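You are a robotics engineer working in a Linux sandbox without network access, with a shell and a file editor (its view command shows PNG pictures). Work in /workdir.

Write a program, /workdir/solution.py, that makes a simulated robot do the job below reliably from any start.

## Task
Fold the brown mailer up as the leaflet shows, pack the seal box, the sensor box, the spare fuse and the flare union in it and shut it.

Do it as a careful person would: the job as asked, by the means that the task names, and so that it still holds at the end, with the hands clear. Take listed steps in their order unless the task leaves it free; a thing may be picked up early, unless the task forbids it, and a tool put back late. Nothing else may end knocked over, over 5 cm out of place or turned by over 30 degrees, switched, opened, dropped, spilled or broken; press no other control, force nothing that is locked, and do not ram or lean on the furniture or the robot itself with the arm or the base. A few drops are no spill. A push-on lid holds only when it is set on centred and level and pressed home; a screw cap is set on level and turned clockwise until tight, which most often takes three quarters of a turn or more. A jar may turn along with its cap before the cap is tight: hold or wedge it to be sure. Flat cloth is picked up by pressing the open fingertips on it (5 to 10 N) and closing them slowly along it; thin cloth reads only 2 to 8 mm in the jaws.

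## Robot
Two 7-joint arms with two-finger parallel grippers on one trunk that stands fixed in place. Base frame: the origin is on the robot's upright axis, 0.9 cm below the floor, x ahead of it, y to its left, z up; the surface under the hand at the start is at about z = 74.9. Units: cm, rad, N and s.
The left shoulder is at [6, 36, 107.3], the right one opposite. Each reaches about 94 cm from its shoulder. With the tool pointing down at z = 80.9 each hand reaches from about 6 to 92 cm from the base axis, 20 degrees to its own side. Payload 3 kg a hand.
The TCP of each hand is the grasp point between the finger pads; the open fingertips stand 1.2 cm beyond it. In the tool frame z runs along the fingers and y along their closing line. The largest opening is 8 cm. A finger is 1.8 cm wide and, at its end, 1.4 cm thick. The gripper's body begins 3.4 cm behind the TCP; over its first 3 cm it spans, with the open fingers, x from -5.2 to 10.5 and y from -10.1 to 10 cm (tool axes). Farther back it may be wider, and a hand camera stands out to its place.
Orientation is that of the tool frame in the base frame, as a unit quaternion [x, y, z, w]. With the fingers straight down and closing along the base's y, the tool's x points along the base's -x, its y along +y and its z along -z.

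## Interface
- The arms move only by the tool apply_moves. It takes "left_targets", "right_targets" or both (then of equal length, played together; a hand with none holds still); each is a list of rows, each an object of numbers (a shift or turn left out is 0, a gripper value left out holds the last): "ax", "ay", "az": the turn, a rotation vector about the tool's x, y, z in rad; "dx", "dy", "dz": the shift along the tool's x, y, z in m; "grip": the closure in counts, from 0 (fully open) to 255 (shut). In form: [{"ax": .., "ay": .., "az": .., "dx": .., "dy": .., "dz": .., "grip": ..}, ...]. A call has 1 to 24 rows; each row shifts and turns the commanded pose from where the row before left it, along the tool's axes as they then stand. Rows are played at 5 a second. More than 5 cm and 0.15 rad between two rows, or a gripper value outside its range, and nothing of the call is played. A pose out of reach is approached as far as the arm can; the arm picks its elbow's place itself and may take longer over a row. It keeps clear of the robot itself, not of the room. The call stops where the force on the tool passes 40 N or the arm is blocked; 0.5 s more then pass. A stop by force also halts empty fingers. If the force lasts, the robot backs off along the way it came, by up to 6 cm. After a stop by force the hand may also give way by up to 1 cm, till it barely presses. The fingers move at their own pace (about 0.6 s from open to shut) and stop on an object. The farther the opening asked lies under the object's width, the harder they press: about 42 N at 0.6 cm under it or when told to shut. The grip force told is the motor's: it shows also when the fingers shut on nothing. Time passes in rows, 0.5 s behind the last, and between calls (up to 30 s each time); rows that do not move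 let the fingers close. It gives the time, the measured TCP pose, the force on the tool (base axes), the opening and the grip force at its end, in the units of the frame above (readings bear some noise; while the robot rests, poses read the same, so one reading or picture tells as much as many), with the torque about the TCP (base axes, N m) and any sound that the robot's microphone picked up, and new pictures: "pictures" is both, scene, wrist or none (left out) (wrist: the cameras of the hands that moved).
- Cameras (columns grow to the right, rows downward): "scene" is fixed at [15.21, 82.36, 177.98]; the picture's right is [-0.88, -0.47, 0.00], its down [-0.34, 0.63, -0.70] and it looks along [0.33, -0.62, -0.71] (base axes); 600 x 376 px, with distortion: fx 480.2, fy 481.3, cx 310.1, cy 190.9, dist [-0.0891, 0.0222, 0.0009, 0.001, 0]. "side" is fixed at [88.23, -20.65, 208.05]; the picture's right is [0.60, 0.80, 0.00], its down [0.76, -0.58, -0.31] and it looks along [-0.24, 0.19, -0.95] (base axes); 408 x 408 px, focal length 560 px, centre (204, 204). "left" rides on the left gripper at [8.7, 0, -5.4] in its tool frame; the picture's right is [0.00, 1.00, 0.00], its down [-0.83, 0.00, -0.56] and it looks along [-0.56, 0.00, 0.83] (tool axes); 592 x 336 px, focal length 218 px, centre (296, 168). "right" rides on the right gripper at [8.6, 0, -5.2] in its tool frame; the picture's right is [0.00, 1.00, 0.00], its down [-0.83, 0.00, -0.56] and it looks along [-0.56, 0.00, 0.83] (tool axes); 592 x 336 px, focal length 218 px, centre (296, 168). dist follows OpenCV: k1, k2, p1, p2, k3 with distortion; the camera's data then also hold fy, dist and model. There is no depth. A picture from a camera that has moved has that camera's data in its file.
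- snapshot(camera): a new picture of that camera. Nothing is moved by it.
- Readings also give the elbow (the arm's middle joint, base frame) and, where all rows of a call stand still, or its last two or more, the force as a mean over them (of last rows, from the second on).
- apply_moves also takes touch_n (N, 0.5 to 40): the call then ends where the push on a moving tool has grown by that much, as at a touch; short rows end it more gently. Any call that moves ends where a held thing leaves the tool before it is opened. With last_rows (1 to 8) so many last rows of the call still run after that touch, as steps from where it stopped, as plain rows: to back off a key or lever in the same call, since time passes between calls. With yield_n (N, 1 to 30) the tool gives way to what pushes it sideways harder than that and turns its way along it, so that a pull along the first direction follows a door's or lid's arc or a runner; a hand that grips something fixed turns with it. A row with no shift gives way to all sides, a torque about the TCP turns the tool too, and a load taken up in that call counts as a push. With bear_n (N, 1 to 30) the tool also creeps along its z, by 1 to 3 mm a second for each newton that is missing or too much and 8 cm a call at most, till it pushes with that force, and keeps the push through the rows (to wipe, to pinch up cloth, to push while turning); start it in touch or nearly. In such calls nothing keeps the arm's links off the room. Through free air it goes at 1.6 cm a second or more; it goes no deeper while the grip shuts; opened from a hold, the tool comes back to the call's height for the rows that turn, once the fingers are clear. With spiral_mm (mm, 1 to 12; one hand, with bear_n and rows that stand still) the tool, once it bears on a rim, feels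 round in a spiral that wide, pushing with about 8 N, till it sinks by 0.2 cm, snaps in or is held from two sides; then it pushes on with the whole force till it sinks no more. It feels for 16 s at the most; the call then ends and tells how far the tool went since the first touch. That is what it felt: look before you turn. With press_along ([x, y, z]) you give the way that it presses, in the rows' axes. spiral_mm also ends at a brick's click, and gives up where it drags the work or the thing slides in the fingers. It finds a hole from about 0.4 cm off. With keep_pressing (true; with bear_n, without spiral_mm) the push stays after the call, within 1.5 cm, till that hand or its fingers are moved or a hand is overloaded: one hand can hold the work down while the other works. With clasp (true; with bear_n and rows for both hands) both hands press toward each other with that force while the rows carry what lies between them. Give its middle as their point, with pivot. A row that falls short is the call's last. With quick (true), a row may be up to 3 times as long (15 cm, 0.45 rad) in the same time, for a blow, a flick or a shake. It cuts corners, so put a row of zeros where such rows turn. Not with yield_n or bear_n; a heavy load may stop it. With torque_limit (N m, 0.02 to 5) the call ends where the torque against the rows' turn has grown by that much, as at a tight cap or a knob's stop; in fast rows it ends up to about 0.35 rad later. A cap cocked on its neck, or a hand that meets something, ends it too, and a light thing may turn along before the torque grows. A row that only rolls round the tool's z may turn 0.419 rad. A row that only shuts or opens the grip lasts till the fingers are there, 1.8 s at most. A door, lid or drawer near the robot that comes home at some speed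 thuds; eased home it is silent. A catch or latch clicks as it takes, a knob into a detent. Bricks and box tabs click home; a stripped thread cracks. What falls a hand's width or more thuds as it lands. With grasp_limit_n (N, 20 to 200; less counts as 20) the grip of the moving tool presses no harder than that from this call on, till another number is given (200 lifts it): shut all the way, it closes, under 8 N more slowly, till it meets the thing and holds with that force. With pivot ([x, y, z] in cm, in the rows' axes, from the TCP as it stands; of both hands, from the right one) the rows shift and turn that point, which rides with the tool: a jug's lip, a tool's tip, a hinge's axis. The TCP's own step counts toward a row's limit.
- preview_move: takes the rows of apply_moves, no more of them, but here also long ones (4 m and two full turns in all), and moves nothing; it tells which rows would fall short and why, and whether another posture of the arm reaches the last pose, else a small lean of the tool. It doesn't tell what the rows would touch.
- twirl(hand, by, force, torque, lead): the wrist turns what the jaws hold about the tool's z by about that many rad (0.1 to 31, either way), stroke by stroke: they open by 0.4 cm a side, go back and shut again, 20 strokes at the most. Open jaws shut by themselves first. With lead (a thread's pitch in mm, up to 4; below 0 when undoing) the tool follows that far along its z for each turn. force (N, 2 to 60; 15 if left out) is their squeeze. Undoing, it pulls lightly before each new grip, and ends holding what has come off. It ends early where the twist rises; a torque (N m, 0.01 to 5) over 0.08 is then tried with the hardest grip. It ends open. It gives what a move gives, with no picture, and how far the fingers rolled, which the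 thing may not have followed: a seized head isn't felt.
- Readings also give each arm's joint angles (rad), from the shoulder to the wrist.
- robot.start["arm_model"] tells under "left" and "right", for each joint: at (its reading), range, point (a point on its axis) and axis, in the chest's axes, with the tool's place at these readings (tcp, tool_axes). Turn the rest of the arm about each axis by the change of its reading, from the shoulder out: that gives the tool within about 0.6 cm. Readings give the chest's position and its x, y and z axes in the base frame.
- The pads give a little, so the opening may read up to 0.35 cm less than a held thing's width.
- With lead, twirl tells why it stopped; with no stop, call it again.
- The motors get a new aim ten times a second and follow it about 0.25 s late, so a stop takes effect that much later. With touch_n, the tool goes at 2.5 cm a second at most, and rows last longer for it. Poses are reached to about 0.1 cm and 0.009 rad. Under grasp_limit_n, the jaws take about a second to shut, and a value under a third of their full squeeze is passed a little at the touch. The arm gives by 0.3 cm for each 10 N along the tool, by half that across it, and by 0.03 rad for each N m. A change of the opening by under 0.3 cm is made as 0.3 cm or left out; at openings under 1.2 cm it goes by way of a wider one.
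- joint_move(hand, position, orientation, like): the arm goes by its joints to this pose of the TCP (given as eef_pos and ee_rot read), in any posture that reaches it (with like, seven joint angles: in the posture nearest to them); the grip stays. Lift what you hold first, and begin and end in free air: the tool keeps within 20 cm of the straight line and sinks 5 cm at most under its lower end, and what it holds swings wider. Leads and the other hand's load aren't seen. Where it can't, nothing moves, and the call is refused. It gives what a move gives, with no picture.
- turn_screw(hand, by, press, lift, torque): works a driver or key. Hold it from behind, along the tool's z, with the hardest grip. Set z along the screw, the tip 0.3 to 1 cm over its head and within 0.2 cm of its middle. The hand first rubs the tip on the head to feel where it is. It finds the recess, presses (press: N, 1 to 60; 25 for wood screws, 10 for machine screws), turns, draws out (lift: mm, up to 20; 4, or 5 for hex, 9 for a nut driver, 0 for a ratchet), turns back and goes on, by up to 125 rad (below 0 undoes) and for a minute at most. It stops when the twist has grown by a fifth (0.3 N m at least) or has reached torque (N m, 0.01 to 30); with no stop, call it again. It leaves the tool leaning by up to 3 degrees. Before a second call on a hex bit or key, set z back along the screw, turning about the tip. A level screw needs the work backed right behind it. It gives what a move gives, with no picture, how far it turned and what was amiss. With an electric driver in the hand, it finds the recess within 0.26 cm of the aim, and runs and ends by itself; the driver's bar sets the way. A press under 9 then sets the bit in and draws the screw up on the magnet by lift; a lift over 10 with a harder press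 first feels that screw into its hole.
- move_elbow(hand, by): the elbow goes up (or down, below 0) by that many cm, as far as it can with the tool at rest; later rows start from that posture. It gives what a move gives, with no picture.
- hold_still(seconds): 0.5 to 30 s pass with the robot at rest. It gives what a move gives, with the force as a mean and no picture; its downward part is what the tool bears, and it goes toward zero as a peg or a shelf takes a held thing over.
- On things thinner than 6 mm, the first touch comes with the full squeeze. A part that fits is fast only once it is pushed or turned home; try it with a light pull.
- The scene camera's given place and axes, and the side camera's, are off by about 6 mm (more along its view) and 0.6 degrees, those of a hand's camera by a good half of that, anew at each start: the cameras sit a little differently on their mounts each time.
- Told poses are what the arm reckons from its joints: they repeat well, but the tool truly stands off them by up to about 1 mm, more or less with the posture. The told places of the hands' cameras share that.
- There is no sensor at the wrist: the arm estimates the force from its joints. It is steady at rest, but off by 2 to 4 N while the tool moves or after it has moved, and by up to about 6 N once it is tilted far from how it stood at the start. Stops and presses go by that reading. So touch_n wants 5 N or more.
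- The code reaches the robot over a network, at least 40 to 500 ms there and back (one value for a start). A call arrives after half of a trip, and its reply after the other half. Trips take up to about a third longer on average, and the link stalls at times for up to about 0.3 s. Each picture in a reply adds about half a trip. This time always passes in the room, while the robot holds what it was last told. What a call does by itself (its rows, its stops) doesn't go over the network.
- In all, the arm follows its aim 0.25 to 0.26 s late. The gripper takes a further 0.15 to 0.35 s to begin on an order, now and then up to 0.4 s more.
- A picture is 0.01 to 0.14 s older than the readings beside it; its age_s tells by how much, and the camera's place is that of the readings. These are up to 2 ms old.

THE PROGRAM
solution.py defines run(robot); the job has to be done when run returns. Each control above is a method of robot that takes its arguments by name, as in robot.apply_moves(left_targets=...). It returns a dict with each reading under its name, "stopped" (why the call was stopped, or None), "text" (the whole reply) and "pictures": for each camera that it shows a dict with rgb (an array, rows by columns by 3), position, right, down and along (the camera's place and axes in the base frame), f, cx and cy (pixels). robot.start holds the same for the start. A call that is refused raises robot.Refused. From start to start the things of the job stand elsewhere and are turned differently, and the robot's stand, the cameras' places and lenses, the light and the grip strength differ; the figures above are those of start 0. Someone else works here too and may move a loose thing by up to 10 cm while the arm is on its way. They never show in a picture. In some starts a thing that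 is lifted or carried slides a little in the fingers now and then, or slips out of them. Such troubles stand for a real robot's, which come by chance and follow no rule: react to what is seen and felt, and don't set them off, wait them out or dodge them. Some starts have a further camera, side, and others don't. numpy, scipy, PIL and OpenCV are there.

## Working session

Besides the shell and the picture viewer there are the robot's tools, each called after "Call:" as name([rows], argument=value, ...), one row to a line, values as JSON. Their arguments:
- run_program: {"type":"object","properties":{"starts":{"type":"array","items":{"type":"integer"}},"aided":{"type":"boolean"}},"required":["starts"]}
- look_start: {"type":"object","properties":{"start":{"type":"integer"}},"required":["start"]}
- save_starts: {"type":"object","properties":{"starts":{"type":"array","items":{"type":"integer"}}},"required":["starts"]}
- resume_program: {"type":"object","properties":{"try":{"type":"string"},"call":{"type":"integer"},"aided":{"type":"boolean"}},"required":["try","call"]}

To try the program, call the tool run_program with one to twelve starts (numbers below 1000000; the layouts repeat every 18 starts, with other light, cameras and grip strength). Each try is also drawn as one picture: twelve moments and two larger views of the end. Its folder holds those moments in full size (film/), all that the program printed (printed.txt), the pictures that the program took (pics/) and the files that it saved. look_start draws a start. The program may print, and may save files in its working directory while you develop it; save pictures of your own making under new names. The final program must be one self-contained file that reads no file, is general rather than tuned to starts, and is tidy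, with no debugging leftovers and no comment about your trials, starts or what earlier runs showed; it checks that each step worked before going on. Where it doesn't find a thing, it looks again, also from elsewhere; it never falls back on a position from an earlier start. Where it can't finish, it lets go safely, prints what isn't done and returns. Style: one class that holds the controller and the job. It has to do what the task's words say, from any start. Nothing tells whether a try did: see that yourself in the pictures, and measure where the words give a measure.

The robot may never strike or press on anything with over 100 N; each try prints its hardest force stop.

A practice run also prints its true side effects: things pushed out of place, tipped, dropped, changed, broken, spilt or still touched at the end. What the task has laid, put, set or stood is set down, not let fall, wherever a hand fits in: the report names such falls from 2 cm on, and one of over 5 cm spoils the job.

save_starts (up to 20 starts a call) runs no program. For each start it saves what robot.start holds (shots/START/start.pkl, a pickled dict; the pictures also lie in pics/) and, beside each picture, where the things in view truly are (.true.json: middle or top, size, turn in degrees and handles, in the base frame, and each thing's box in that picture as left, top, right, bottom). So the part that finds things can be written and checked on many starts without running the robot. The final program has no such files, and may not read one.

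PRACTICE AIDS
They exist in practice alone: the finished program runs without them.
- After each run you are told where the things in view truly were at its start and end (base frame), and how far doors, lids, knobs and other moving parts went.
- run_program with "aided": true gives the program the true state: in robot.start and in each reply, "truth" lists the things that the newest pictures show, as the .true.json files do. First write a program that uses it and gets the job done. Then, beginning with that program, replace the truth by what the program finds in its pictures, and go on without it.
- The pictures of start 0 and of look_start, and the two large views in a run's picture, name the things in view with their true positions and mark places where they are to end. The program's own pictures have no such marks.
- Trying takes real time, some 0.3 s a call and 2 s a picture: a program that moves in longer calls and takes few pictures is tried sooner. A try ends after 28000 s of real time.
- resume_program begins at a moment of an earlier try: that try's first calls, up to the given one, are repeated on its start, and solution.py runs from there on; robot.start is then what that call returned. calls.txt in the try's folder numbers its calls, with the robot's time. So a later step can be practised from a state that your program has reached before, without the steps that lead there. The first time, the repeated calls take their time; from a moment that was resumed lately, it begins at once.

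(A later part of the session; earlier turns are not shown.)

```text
truly, at the start (base frame, cm): brown mailer middle [60.7, -16.4, 74.8], turned -119.0 degrees; seal box middle [56.3, 20.6, 75.5], turned 7.0 degrees; brown mailer inside top [61.1, -16.6, 74.9], turned -119.0 degrees; sensor box middle [83.3, 1.9, 75.5], turned 54.0 degrees; spare fuse middle [65.1, -46.8, 75.8], turned -132.0 degrees; flare union middle [61.5, -38.0, 75.6], turned 167.0 degrees; brown mailer right inner wall middle [51.2, -33.2, 74.8], turned to 0.0 degrees (shut 90.0, open 0.0); brown mailer right wall top middle [52.8, -30.4, 74.8], turned to 0.0 degrees (shut 90.0, open 0.0); brown mailer right outer wall middle [54.4, -27.5, 74.8], turned to -0.0 degrees (shut 90.0, open 0.0); brown mailer right back ear middle [62.2, -31.0, 74.8], turned to 0.0 degrees (shut 90.0, open 0.0); brown mailer right front ear middle [47.5, -22.7, 74.8], turned to -0.0 degrees (shut 90.0, open 0.0); brown mailer left inner wall middle [70.2, 0.4, 74.8], turned to 0.0 degrees (shut 90.0, open 0.0); brown mailer right lid wing middle [70.3, -34.3, 74.8], turned to 0.0 degrees (shut 90.0, open 0.0); brown mailer left wall top middle [68.6, -2.4, 74.8], turned to 0.0 degrees (shut 90.0, open 0.0); brown mailer left front ear middle [59.2, -1.8, 74.8], turned to -0.0 degrees (shut 90.0, open 0.0); brown mailer left outer wall middle [67.0, -5.2, 74.8], turned to -0.0 degrees (shut 90.0, open 0.0)
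truly, at the end (base frame, cm): brown mailer middle [60.7, -16.4, 74.8], turned -119.0 degrees; seal box middle [56.3, 20.6, 75.5], turned 7.0 degrees; brown mailer inside top [61.1, -16.6, 74.9], turned -119.0 degrees; sensor box middle [83.3, 1.9, 75.5], turned 54.0 degrees; spare fuse middle [65.1, -46.8, 75.8], turned -132.0 degrees; flare union middle [61.5, -38.0, 75.6], turned 167.0 degrees; brown mailer right back ear middle [62.2, -31.0, 74.8], turned to 0.0 degrees (shut 90.0, open 0.0); brown mailer right lid wing middle [70.3, -34.3, 74.8], turned to 0.0 degrees (shut 90.0, open 0.0); brown mailer left inner wall middle [70.2, 0.4, 74.8], turned to 0.0 degrees (shut 90.0, open 0.0); brown mailer right inner wall middle [51.2, -33.2, 74.8], turned to 0.0 degrees (shut 90.0, open 0.0); brown mailer right wall top middle [52.8, -30.4, 74.8], turned to 0.0 degrees (shut 90.0, open 0.0); brown mailer right outer wall middle [54.4, -27.5, 74.8], turned to -0.0 degrees (shut 90.0, open 0.0); brown mailer left wall top middle [68.6, -2.4, 74.8], turned to 0.0 degrees (shut 90.0, open 0.0); brown mailer left back ear middle [74.0, -10.1, 74.8], turned to 0.0 degrees (shut 90.0, open 0.0); brown mailer left outer wall middle [67.0, -5.2, 74.8], turned to -0.0 degrees (shut 90.0, open 0.0); brown mailer back wall middle [68.2, -20.6, 74.8], turned to -0.0 degrees (shut 90.0, open 0.0)
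truly, parts that move: brown mailer right inner wall turns from 90 (shut) to 0 (open) degrees: 0 at the start, 0 to 0 on the way, 0 at the end; brown mailer right wall top turns from 90 (shut) to 0 (open) degrees: 0 at the start, 0 to 0 on the way, 0 at the end; brown mailer right outer wall turns from 90 (shut) to 0 (open) degrees: -0 at the start, -0 to -0 on the way, -0 at the end; brown mailer right back ear turns from 90 (shut) to 0 (open) degrees: 0 at the start, 0 to 0 on the way, 0 at the end; brown mailer right front ear turns from 90 (shut) to 0 (open) degrees: -0 at the start, -0 to -0 on the way, -0 at the end; brown mailer left inner wall turns from 90 (shut) to 0 (open) degrees: 0 at the start, 0 to 0 on the way, 0 at the end; brown mailer right lid wing turns from 90 (shut) to 0 (open) degrees: 0 at the start, 0 to 0 on the way, 0 at the end; brown mailer left wall top turns from 90 (shut) to 0 (open) degrees: 0 at the start, 0 to 0 on the way, 0 at the end
['left hand out of reach, approached as far as the arm can: row 15 (row 15: the arm is stretched; short by 3.9 cm and 0.105 rad)']

start 9: the program ran to its end; ended at 21 s after 15 calls; force stops 0; side effects: none; picture: runs/035_start9/film.png
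truly, at the start (base frame, cm): brown mailer middle [68.0, 12.4, 74.0], turned 21.0 degrees; seal box middle [66.1, 47.1, 74.8], turned 71.0 degrees; brown mailer inside top [67.8, 12.8, 74.1], turned 21.0 degrees; sensor box middle [84.4, 33.5, 74.7], turned -47.0 degrees; spare fuse middle [47.1, -28.7, 75.0], turned -118.0 degrees; flare union middle [48.7, -13.0, 74.8], turned 124.0 degrees; brown mailer left lid wing middle [51.7, 24.5, 74.0], turned to 0.0 degrees (shut 90.0, open 0.0); brown mailer left back ear middle [53.8, 16.0, 74.0], turned to 0.0 degrees (shut 90.0, open 0.0); brown mailer tuck flap middle [59.0, 35.8, 74.0], turned to -0.0 degrees (shut 90.0, open 0.0); brown mailer lid middle [61.9, 28.3, 74.0], turned to -0.0 degrees (shut 90.0, open 0.0); brown mailer left front ear middle [59.8, 0.2, 74.0], turned to -0.0 degrees (shut 90.0, open 0.0); brown mailer back wall middle [64.9, 20.4, 74.0], turned to -0.0 degrees (shut 90.0, open 0.0); brown mailer left wall top middle [53.0, 6.6, 74.0], turned to 0.0 degrees (shut 90.0, open 0.0); brown mailer left outer wall middle [56.0, 7.8, 74.0], turned to -0.0 degrees (shut 90.0, open 0.0); brown mailer left inner wall middle [50.0, 5.5, 74.0], turned to 0.0 degrees (shut 90.0, open 0.0); brown mailer front wall middle [71.1, 4.4, 74.0], turned to 0.0 degrees (shut 90.0, open 0.0)
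truly, at the end (base frame, cm): brown mailer middle [68.0, 12.4, 74.0], turned 21.0 degrees; seal box middle [66.1, 47.1, 74.8], turned 71.0 degrees; brown mailer inside top [67.8, 12.8, 74.1], turned 21.0 degrees; sensor box middle [84.4, 33.5, 74.7], turned -47.0 degrees; spare fuse middle [47.1, -28.7, 75.0], turned -118.0 degrees; flare union middle [48.7, -13.0, 74.8], turned 124.0 degrees; brown mailer right back ear middle [76.1, 24.6, 74.0], turned to 0.0 degrees (shut 90.0, open 0.0); brown mailer right lid wing middle [72.0, 32.3, 74.0], turned to 0.0 degrees (shut 90.0, open 0.0); brown mailer right inner wall middle [86.0, 19.3, 74.0], turned to 0.0 degrees (shut 90.0, open 0.0); brown mailer right wall top middle [83.0, 18.2, 74.0], turned to 0.0 degrees (shut 90.0, open 0.0); brown mailer left front ear middle [59.8, 0.2, 74.0], turned to -0.0 degrees (shut 90.0, open 0.0); brown mailer right outer wall middle [79.9, 17.0, 74.0], turned to -0.0 degrees (shut 90.0, open 0.0); brown mailer left inner wall middle [50.0, 5.5, 74.0], turned to 0.0 degrees (shut 90.0, open 0.0); brown mailer left wall top middle [53.0, 6.6, 74.0], turned to 0.0 degrees (shut 90.0, open 0.0); leaflet middle [101.8, 16.0, 87.1], turned -100.0 degrees; brown mailer left outer wall middle [56.0, 7.8, 74.0], turned to -0.0 degrees (shut 90.0, open 0.0)
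truly, parts that move: brown mailer left lid wing turns from 90 (shut) to 0 (open) degrees: 0 at the start, 0 to 0 on the way, 0 at the end; brown mailer left back ear turns from 90 (shut) to 0 (open) degrees: 0 at the start, 0 to 0 on the way, 0 at the end; brown mailer tuck flap turns from 90 (shut) to 0 (open) degrees: -0 at the start, -0 to -0 on the way, -0 at the end; brown mailer lid turns from 90 (shut) to 0 (open) degrees: -0 at the start, -0 to -0 on the way, -0 at the end; brown mailer left front ear turns from 90 (shut) to 0 (open) degrees: -0 at the start, -0 to -0 on the way, -0 at the end; brown mailer back wall turns from 90 (shut) to 0 (open) degrees: -0 at the start, -0 to -0 on the way, -0 at the end; brown mailer left wall top turns from 90 (shut) to 0 (open) degrees: 0 at the start, 0 to 0 on the way, 0 at the end; brown mailer left outer wall turns from 90 (shut) to 0 (open) degrees: -0 at the start, -0 to -0 on the way, -0 at the end

start 10: the program ran to its end; ended at 20 s after 15 calls; force stops 0; side effects: none; picture: runs/035_start10/film.png
truly, at the start (base frame, cm): brown mailer middle [65.9, 8.9, 73.7], turned 167.0 degrees; seal box middle [78.6, 24.4, 74.5], turned 48.0 degrees; brown mailer inside top [65.8, 8.5, 73.9], turned 167.0 degrees; sensor box middle [70.1, 34.4, 74.5], turned 50.0 degrees; spare fuse middle [46.7, -17.0, 74.8], turned -38.0 degrees; flare union middle [56.6, -34.6, 74.6], turned -128.0 degrees; brown mailer tuck flap middle [60.2, -15.6, 73.7], turned to -0.0 degrees (shut 90.0, open 0.0); brown mailer lid middle [62.0, -7.7, 73.7], turned to -0.0 degrees (shut 90.0, open 0.0); brown mailer left lid wing middle [72.6, -10.3, 73.7], turned to 0.0 degrees (shut 90.0, open 0.0);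 brown mailer right front ear middle [56.1, 19.8, 73.7], turned to -0.0 degrees (shut 90.0, open 0.0); brown mailer right lid wing middle [51.4, -5.4, 73.7], turned to 0.0 degrees (shut 90.0, open 0.0); brown mailer back wall middle [63.9, 0.5, 73.7], turned to -0.0 degrees (shut 90.0, open 0.0); brown mailer right inner wall middle [47.0, 13.2, 73.7], turned to 0.0 degrees (shut 90.0, open 0.0); brown mailer right wall top middle [50.2, 12.5, 73.7], turned to 0.0 degrees (shut 90.0, open 0.0); brown mailer right outer wall middle [53.4, 11.8, 73.7], turned to -0.0 degrees (shut 90.0, open 0.0); brown mailer front wall middle [67.8, 17.2, 73.7], turned to 0.0 degrees (shut 90.0, open 0.0)
truly, at the end (base frame, cm): brown mailer middle [65.9, 8.9, 73.7], turned 167.0 degrees; seal box middle [78.6, 24.4, 74.5], turned 48.0 degrees; brown mailer inside top [65.8, 8.5, 73.9], turned 167.0 degrees; sensor box middle [70.1, 34.4, 74.5], turned 50.0 degrees; spare fuse middle [46.7, -17.0, 74.8], turned -38.0 degrees; flare union middle [56.6, -34.6, 74.6], turned -128.0 degrees; brown mailer front wall middle [67.8, 17.2, 73.7], turned to 0.0 degrees (shut 90.0, open 0.0); brown mailer tuck flap middle [60.2, -15.6, 73.7], turned to -0.0 degrees (shut 90.0, open 0.0); brown mailer right front ear middle [56.1, 19.8, 73.7], turned to -0.0 degrees (shut 90.0, open 0.0); brown mailer left front ear middle [79.5, 14.4, 73.7], turned to -0.0 degrees (shut 90.0, open 0.0); brown mailer lid middle [62.0, -7.7, 73.7], turned to -0.0 degrees (shut 90.0, open 0.0); brown mailer right outer wall middle [53.4, 11.8, 73.7], turned to -0.0 degrees (shut 90.0, open 0.0); brown mailer left lid wing middle [72.6, -10.3, 73.7], turned to 0.0 degrees (shut 90.0, open 0.0); brown mailer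 right wall top middle [50.2, 12.5, 73.7], turned to 0.0 degrees (shut 90.0, open 0.0); brown mailer left outer wall middle [78.3, 6.0, 73.7], turned to -0.0 degrees (shut 90.0, open 0.0); brown mailer right lid wing middle [51.4, -5.4, 73.7], turned to 0.0 degrees (shut 90.0, open 0.0)
truly, parts that move: brown mailer tuck flap turns from 90 (shut) to 0 (open) degrees: -0 at the start, -0 to -0 on the way, -0 at the end; brown mailer lid turns from 90 (shut) to 0 (open) degrees: -0 at the start, -0 to -0 on the way, -0 at the end; brown mailer left lid wing turns from 90 (shut) to 0 (open) degrees: 0 at the start, 0 to 0 on the way, 0 at the end; brown mailer right front ear turns from 90 (shut) to 0 (open) degrees: -0 at the start, -0 to -0 on the way, -0 at the end; brown mailer right lid wing turns from 90 (shut) to 0 (open) degrees: 0 at the start, 0 to 0 on the way, 0 at the end; brown mailer back wall turns from 90 (shut) to 0 (open) degrees: -0 at the start, -0 to -0 on the way, -0 at the end; brown mailer right inner wall turns from 90 (shut) to 0 (open) degrees: 0 at the start, 0 to 0 on the way, 0 at the end; brown mailer right wall top turns from 90 (shut) to 0 (open) degrees: 0 at the start, 0 to 0 on the way, 0 at the end

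start 13: the program ran to its end; ended at 17 s after 15 calls; force stops 0; side effects: none; picture: runs/035_start13/film.png
truly, at the start (base frame, cm): brown mailer middle [58.5, 11.3, 73.8], turned 62.0 degrees; seal box middle [57.6, 36.4, 74.4], turned -107.0 degrees; brown mailer inside top [58.2, 11.5, 73.9], turned 62.0 degrees; sensor box middle [39.4, 39.3, 74.5], turned 120.0 degrees; spare fuse middle [44.2, -9.9, 74.8], turned 155.0 degrees; flare union middle [62.7, -12.3, 74.6], turned -22.0 degrees; brown mailer right lid wing middle [48.4, 28.9, 73.8], turned to 0.0 degrees (shut 90.0, open 0.0); brown mailer left front ear middle [60.4, -3.2, 73.8], turned to -0.0 degrees (shut 90.0, open 0.0); brown mailer right back ear middle [56.6, 25.9, 73.8], turned to 0.0 degrees (shut 90.0, open 0.0); brown mailer left inner wall middle [49.5, -5.8, 73.8], turned to 0.0 degrees (shut 90.0, open 0.0); brown mailer left wall top middle [51.0, -2.9, 73.8], turned to 0.0 degrees (shut 90.0, open 0.0); brown mailer left outer wall middle [52.5, 0.0, 73.8], turned to -0.0 degrees (shut 90.0, open 0.0); brown mailer lid middle [43.4, 19.3, 73.8], turned to -0.0 degrees (shut 90.0, open 0.0); brown mailer tuck flap middle [36.3, 23.0, 73.8], turned to -0.0 degrees (shut 90.0, open 0.0); brown mailer right wall top middle [66.0, 25.6, 73.8], turned to 0.0 degrees (shut 90.0, open 0.0); brown mailer right inner wall middle [67.5, 28.4, 73.8], turned to 0.0 degrees (shut 90.0, open 0.0)
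truly, at the end (base frame, cm): brown mailer middle [58.5, 11.3, 73.8], turned 62.0 degrees; seal box middle [57.6, 36.4, 74.4], turned -107.0 degrees; brown mailer inside top [58.2, 11.5, 73.9], turned 62.0 degrees; sensor box middle [39.4, 39.3, 74.5], turned 120.0 degrees; spare fuse middle [44.2, -9.9, 74.8], turned 155.0 degrees; flare union middle [62.7, -12.3, 74.6], turned -22.0 degrees; brown mailer left front ear middle [60.4, -3.2, 73.8], turned to -0.0 degrees (shut 90.0, open 0.0); brown mailer right lid wing middle [48.4, 28.9, 73.8], turned to 0.0 degrees (shut 90.0, open 0.0); brown mailer left inner wall middle [49.5, -5.8, 73.8], turned to 0.0 degrees (shut 90.0, open 0.0); brown mailer left wall top middle [51.0, -2.9, 73.8], turned to 0.0 degrees (shut 90.0, open 0.0); brown mailer left outer wall middle [52.5, 0.0, 73.8], turned to -0.0 degrees (shut 90.0, open 0.0); brown mailer tuck flap middle [36.3, 23.0, 73.8], turned to -0.0 degrees (shut 90.0, open 0.0); brown mailer front wall middle [66.1, 7.3, 73.8], turned to 0.0 degrees (shut 90.0, open 0.0); brown mailer lid middle [43.4, 19.3, 73.8], turned to -0.0 degrees (shut 90.0, open 0.0); brown mailer right back ear middle [56.6, 25.9, 73.8], turned to 0.0 degrees (shut 90.0, open 0.0); brown mailer left back ear middle [45.4, 4.7, 73.8], turned to 0.0 degrees (shut 90.0, open 0.0)
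truly, parts that move: brown mailer right lid wing turns from 90 (shut) to 0 (open) degrees: 0 at the start, 0 to 0 on the way, 0 at the end; brown mailer left front ear turns from 90 (shut) to 0 (open) degrees: -0 at the start, -0 to -0 on the way, -0 at the end; brown mailer right back ear turns from 90 (shut) to 0 (open) degrees: 0 at the start, 0 to 0 on the way, 0 at the end; brown mailer left inner wall turns from 90 (shut) to 0 (open) degrees: 0 at the start, 0 to 0 on the way, 0 at the end; brown mailer left wall top turns from 90 (shut) to 0 (open) degrees: 0 at the start, 0 to 0 on the way, 0 at the end; brown mailer left outer wall turns from 90 (shut) to 0 (open) degrees: -0 at the start, -0 to -0 on the way, -0 at the end; brown mailer lid turns from 90 (shut) to 0 (open) degrees: -0 at the start, -0 to -0 on the way, -0 at the end; brown mailer tuck flap turns from 90 (shut) to 0 (open) degrees: -0 at the start, -0 to -0 on the way, -0 at the end

start 16: the program ran to its end; ended at 24 s after 15 calls; force stops 0; side effects: none; picture: runs/035_start16/film.png
truly, at the start (base frame, cm): brown mailer middle [57.0, 19.2, 73.7], turned -134.0 degrees; seal box middle [46.0, 37.6, 74.4], turned -149.0 degrees; brown mailer inside top [57.3, 19.0, 73.8], turned -134.0 degrees; sensor box middle [41.5, 49.0, 74.5], turned 46.0 degrees; spare fuse middle [79.2, -9.0, 74.7], turned 109.0 degrees; flare union middle [68.9, -9.9, 74.5], turned 175.0 degrees; brown mailer left front ear middle [59.3, 33.7, 73.7], turned to -0.0 degrees (shut 90.0, open 0.0); brown mailer right inner wall middle [43.6, 5.4, 73.7], turned to 0.0 degrees (shut 90.0, open 0.0); brown mailer right back ear middle [54.8, 4.7, 73.7], turned to 0.0 degrees (shut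 90.0, open 0.0); brown mailer front wall middle [50.8, 25.2, 73.7], turned to 0.0 degrees (shut 90.0, open 0.0); brown mailer right lid wing middle [61.8, -0.5, 73.7], turned to 0.0 degrees (shut 90.0, open 0.0); brown mailer right wall top middle [45.8, 7.7, 73.7], turned to 0.0 degrees (shut 90.0, open 0.0); brown mailer right outer wall middle [48.1, 10.0, 73.7], turned to -0.0 degrees (shut 90.0, open 0.0); brown mailer left outer wall middle [65.9, 28.4, 73.7], turned to -0.0 degrees (shut 90.0, open 0.0); brown mailer left wall top middle [68.2, 30.8, 73.7], turned to 0.0 degrees (shut 90.0, open 0.0); brown mailer left inner wall middle [70.4, 33.1, 73.7], turned to 0.0 degrees (shut 90.0, open 0.0)
truly, at the end (base frame, cm): brown mailer middle [57.0, 19.2, 73.7], turned -134.0 degrees; seal box middle [46.0, 37.6, 74.4], turned -149.0 degrees; brown mailer inside top [57.3, 19.0, 73.8], turned -134.0 degrees; sensor box middle [41.5, 49.0, 74.5], turned 46.0 degrees; spare fuse middle [79.2, -9.0, 74.7], turned 109.0 degrees; flare union middle [68.9, -9.9, 74.5], turned 175.0 degrees; brown mailer right lid wing middle [61.8, -0.5, 73.7], turned to 0.0 degrees (shut 90.0, open 0.0); brown mailer tuck flap middle [75.1, 1.8, 73.7], turned to -0.0 degrees (shut 90.0, open 0.0); brown mailer lid middle [69.3, 7.4, 73.7], turned to -0.0 degrees (shut 90.0, open 0.0); brown mailer right back ear middle [54.8, 4.7, 73.7], turned to 0.0 degrees (shut 90.0, open 0.0); brown mailer left front ear middle [59.3, 33.7, 73.7], turned to -0.0 degrees (shut 90.0, open 0.0); brown mailer back wall middle [63.2, 13.2, 73.7], turned to -0.0 degrees (shut 90.0, open 0.0); brown mailer front wall middle [50.8, 25.2, 73.7], turned to 0.0 degrees (shut 90.0, open 0.0); brown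 mailer left lid wing middle [76.9, 15.1, 73.7], turned to 0.0 degrees (shut 90.0, open 0.0); brown mailer right outer wall middle [48.1, 10.0, 73.7], turned to -0.0 degrees (shut 90.0, open 0.0); brown mailer right wall top middle [45.8, 7.7, 73.7], turned to 0.0 degrees (shut 90.0, open 0.0)
truly, parts that move: brown mailer left front ear turns from 90 (shut) to 0 (open) degrees: -0 at the start, -0 to -0 on the way, -0 at the end; brown mailer right inner wall turns from 90 (shut) to 0 (open) degrees: 0 at the start, 0 to 0 on the way, 0 at the end; brown mailer right back ear turns from 90 (shut) to 0 (open) degrees: 0 at the start, 0 to 0 on the way, 0 at the end; brown mailer front wall turns from 90 (shut) to 0 (open) degrees: 0 at the start, 0 to 0 on the way, 0 at the end; brown mailer right lid wing turns from 90 (shut) to 0 (open) degrees: 0 at the start, 0 to 0 on the way, 0 at the end; brown mailer right wall top turns from 90 (shut) to 0 (open) degrees: 0 at the start, 0 to 0 on the way, 0 at the end; brown mailer right outer wall turns from 90 (shut) to 0 (open) degrees: -0 at the start, -0 to -0 on the way, -0 at the end; brown mailer left outer wall turns from 90 (shut) to 0 (open) degrees: -0 at the start, -0 to -0 on the way, -0 at the end

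start 17: the program ran to its end; ended at 22 s after 15 calls; force stops 0; side effects: none; picture: runs/035_start17/film.png
truly, at the start (base frame, cm): brown mailer middle [60.6, 22.9, 74.2], turned -161.0 degrees; seal box middle [54.7, 40.6, 75.1], turned -85.0 degrees; brown mailer inside top [60.7, 22.5, 74.4], turned -161.0 degrees; sensor box middle [62.7, 41.8, 75.0], turned 33.0 degrees; spare fuse middle [57.2, -11.4, 75.3], turned 165.0 degrees; flare union middle [80.9, 1.7, 75.1], turned -177.0 degrees; brown mailer tuck flap middle [68.6, -0.9, 74.2], turned to -0.0 degrees (shut 90.0, open 0.0); brown mailer lid middle [66.0, 6.7, 74.2], turned to -0.0 degrees (shut 90.0, open 0.0); brown mailer right lid wing middle [55.7, 3.2, 74.2], turned to 0.0 degrees (shut 90.0, open 0.0); brown mailer right front ear middle [46.5, 27.1, 74.2], turned to -0.0 degrees (shut 90.0, open 0.0); brown mailer left lid wing middle [76.3, 10.1, 74.2], turned to 0.0 degrees (shut 90.0, open 0.0); brown mailer front wall middle [57.8, 31.0, 74.2], turned to 0.0 degrees (shut 90.0, open 0.0); brown mailer right outer wall middle [48.4, 18.8, 74.2], turned to -0.0 degrees (shut 90.0, open 0.0); brown mailer back wall middle [63.3, 14.7, 74.2], turned to -0.0 degrees (shut 90.0, open 0.0); brown mailer right wall top middle [45.3, 17.8, 74.2], turned to 0.0 degrees (shut 90.0, open 0.0); brown mailer right inner wall middle [42.3, 16.8, 74.2], turned to 0.0 degrees (shut 90.0, open 0.0)
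truly, at the end (base frame, cm): brown mailer middle [60.6, 22.9, 74.2], turned -161.0 degrees; seal box middle [54.7, 40.6, 75.1], turned -85.0 degrees; brown mailer inside top [60.7, 22.5, 74.4], turned -161.0 degrees; sensor box middle [62.7, 41.8, 75.0], turned 33.0 degrees; spare fuse middle [57.2, -11.4, 75.3], turned 165.0 degrees; flare union middle [80.9, 1.7, 75.1], turned -177.0 degrees; brown mailer tuck flap middle [68.6, -0.9, 74.2], turned to -0.0 degrees (shut 90.0, open 0.0); brown mailer left front ear middle [69.2, 34.7, 74.2], turned to -0.0 degrees (shut 90.0, open 0.0); brown mailer left lid wing middle [76.3, 10.1, 74.2], turned to 0.0 degrees (shut 90.0, open 0.0); brown mailer front wall middle [57.8, 31.0, 74.2], turned to 0.0 degrees (shut 90.0, open 0.0); brown mailer lid middle [66.0, 6.7, 74.2], turned to -0.0 degrees (shut 90.0, open 0.0); brown mailer left outer wall middle [72.7, 27.0, 74.2], turned to -0.0 degrees (shut 90.0, open 0.0); brown mailer left back ear middle [74.6, 18.7, 74.2], turned to 0.0 degrees (shut 90.0, open 0.0); brown mailer left wall top middle [75.8, 28.0, 74.2], turned to 0.0 degrees (shut 90.0, open 0.0); brown mailer left inner wall middle [78.9, 29.0, 74.2], turned to 0.0 degrees (shut 90.0, open 0.0); brown mailer back wall middle [63.3, 14.7, 74.2], turned to -0.0 degrees (shut 90.0, open 0.0)
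truly, parts that move: brown mailer tuck flap turns from 90 (shut) to 0 (open) degrees: -0 at the start, -0 to -0 on the way, -0 at the end; brown mailer lid turns from 90 (shut) to 0 (open) degrees: -0 at the start, -0 to -0 on the way, -0 at the end; brown mailer right lid wing turns from 90 (shut) to 0 (open) degrees: 0 at the start, 0 to 0 on the way, 0 at the end; brown mailer right front ear turns from 90 (shut) to 0 (open) degrees: -0 at the start, -0 to -0 on the way, -0 at the end; brown mailer left lid wing turns from 90 (shut) to 0 (open) degrees: 0 at the start, 0 to 0 on the way, 0 at the end; brown mailer front wall turns from 90 (shut) to 0 (open) degrees: 0 at the start, 0 to 0 on the way, 0 at the end; brown mailer right outer wall turns from 90 (shut) to 0 (open) degrees: -0 at the start, -0 to -0 on the way, -0 at the end; brown mailer back wall turns from 90 (shut) to 0 (open) degrees: -0 at the start, -0 to -0 on the way, -0 at the end
['right hand out of reach, approached as far as the arm can: row 18 (row 18: the arm is stretched; short by 3.2 cm and 0.0 rad)']
```

```bash
cd /workdir; ls; wc -l dev/*.py
```

```text
dev
pics
runs
shots
solution.py
start0
v
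   32 dev/arm.py
   89 dev/base.py
   17 dev/e1.py
    6 dev/e10.py
    5 dev/e11.py
   20 dev/e12.py
   44 dev/e2.py
   29 dev/e3.py
    3 dev/e4.py
    4 dev/e5.py
    3 dev/e6.py
    8 dev/e7.py
    6 dev/e8.py
    5 dev/e9.py
   70 dev/geo.py
   19 dev/lay.py
   50 dev/lid.py
   15 dev/mont.py
   44 dev/plan.py
    8 dev/q.py
   18 dev/replay.py
  166 dev/sk.py
   21 dev/t1.py
   32 dev/vis.py
  714 total
```

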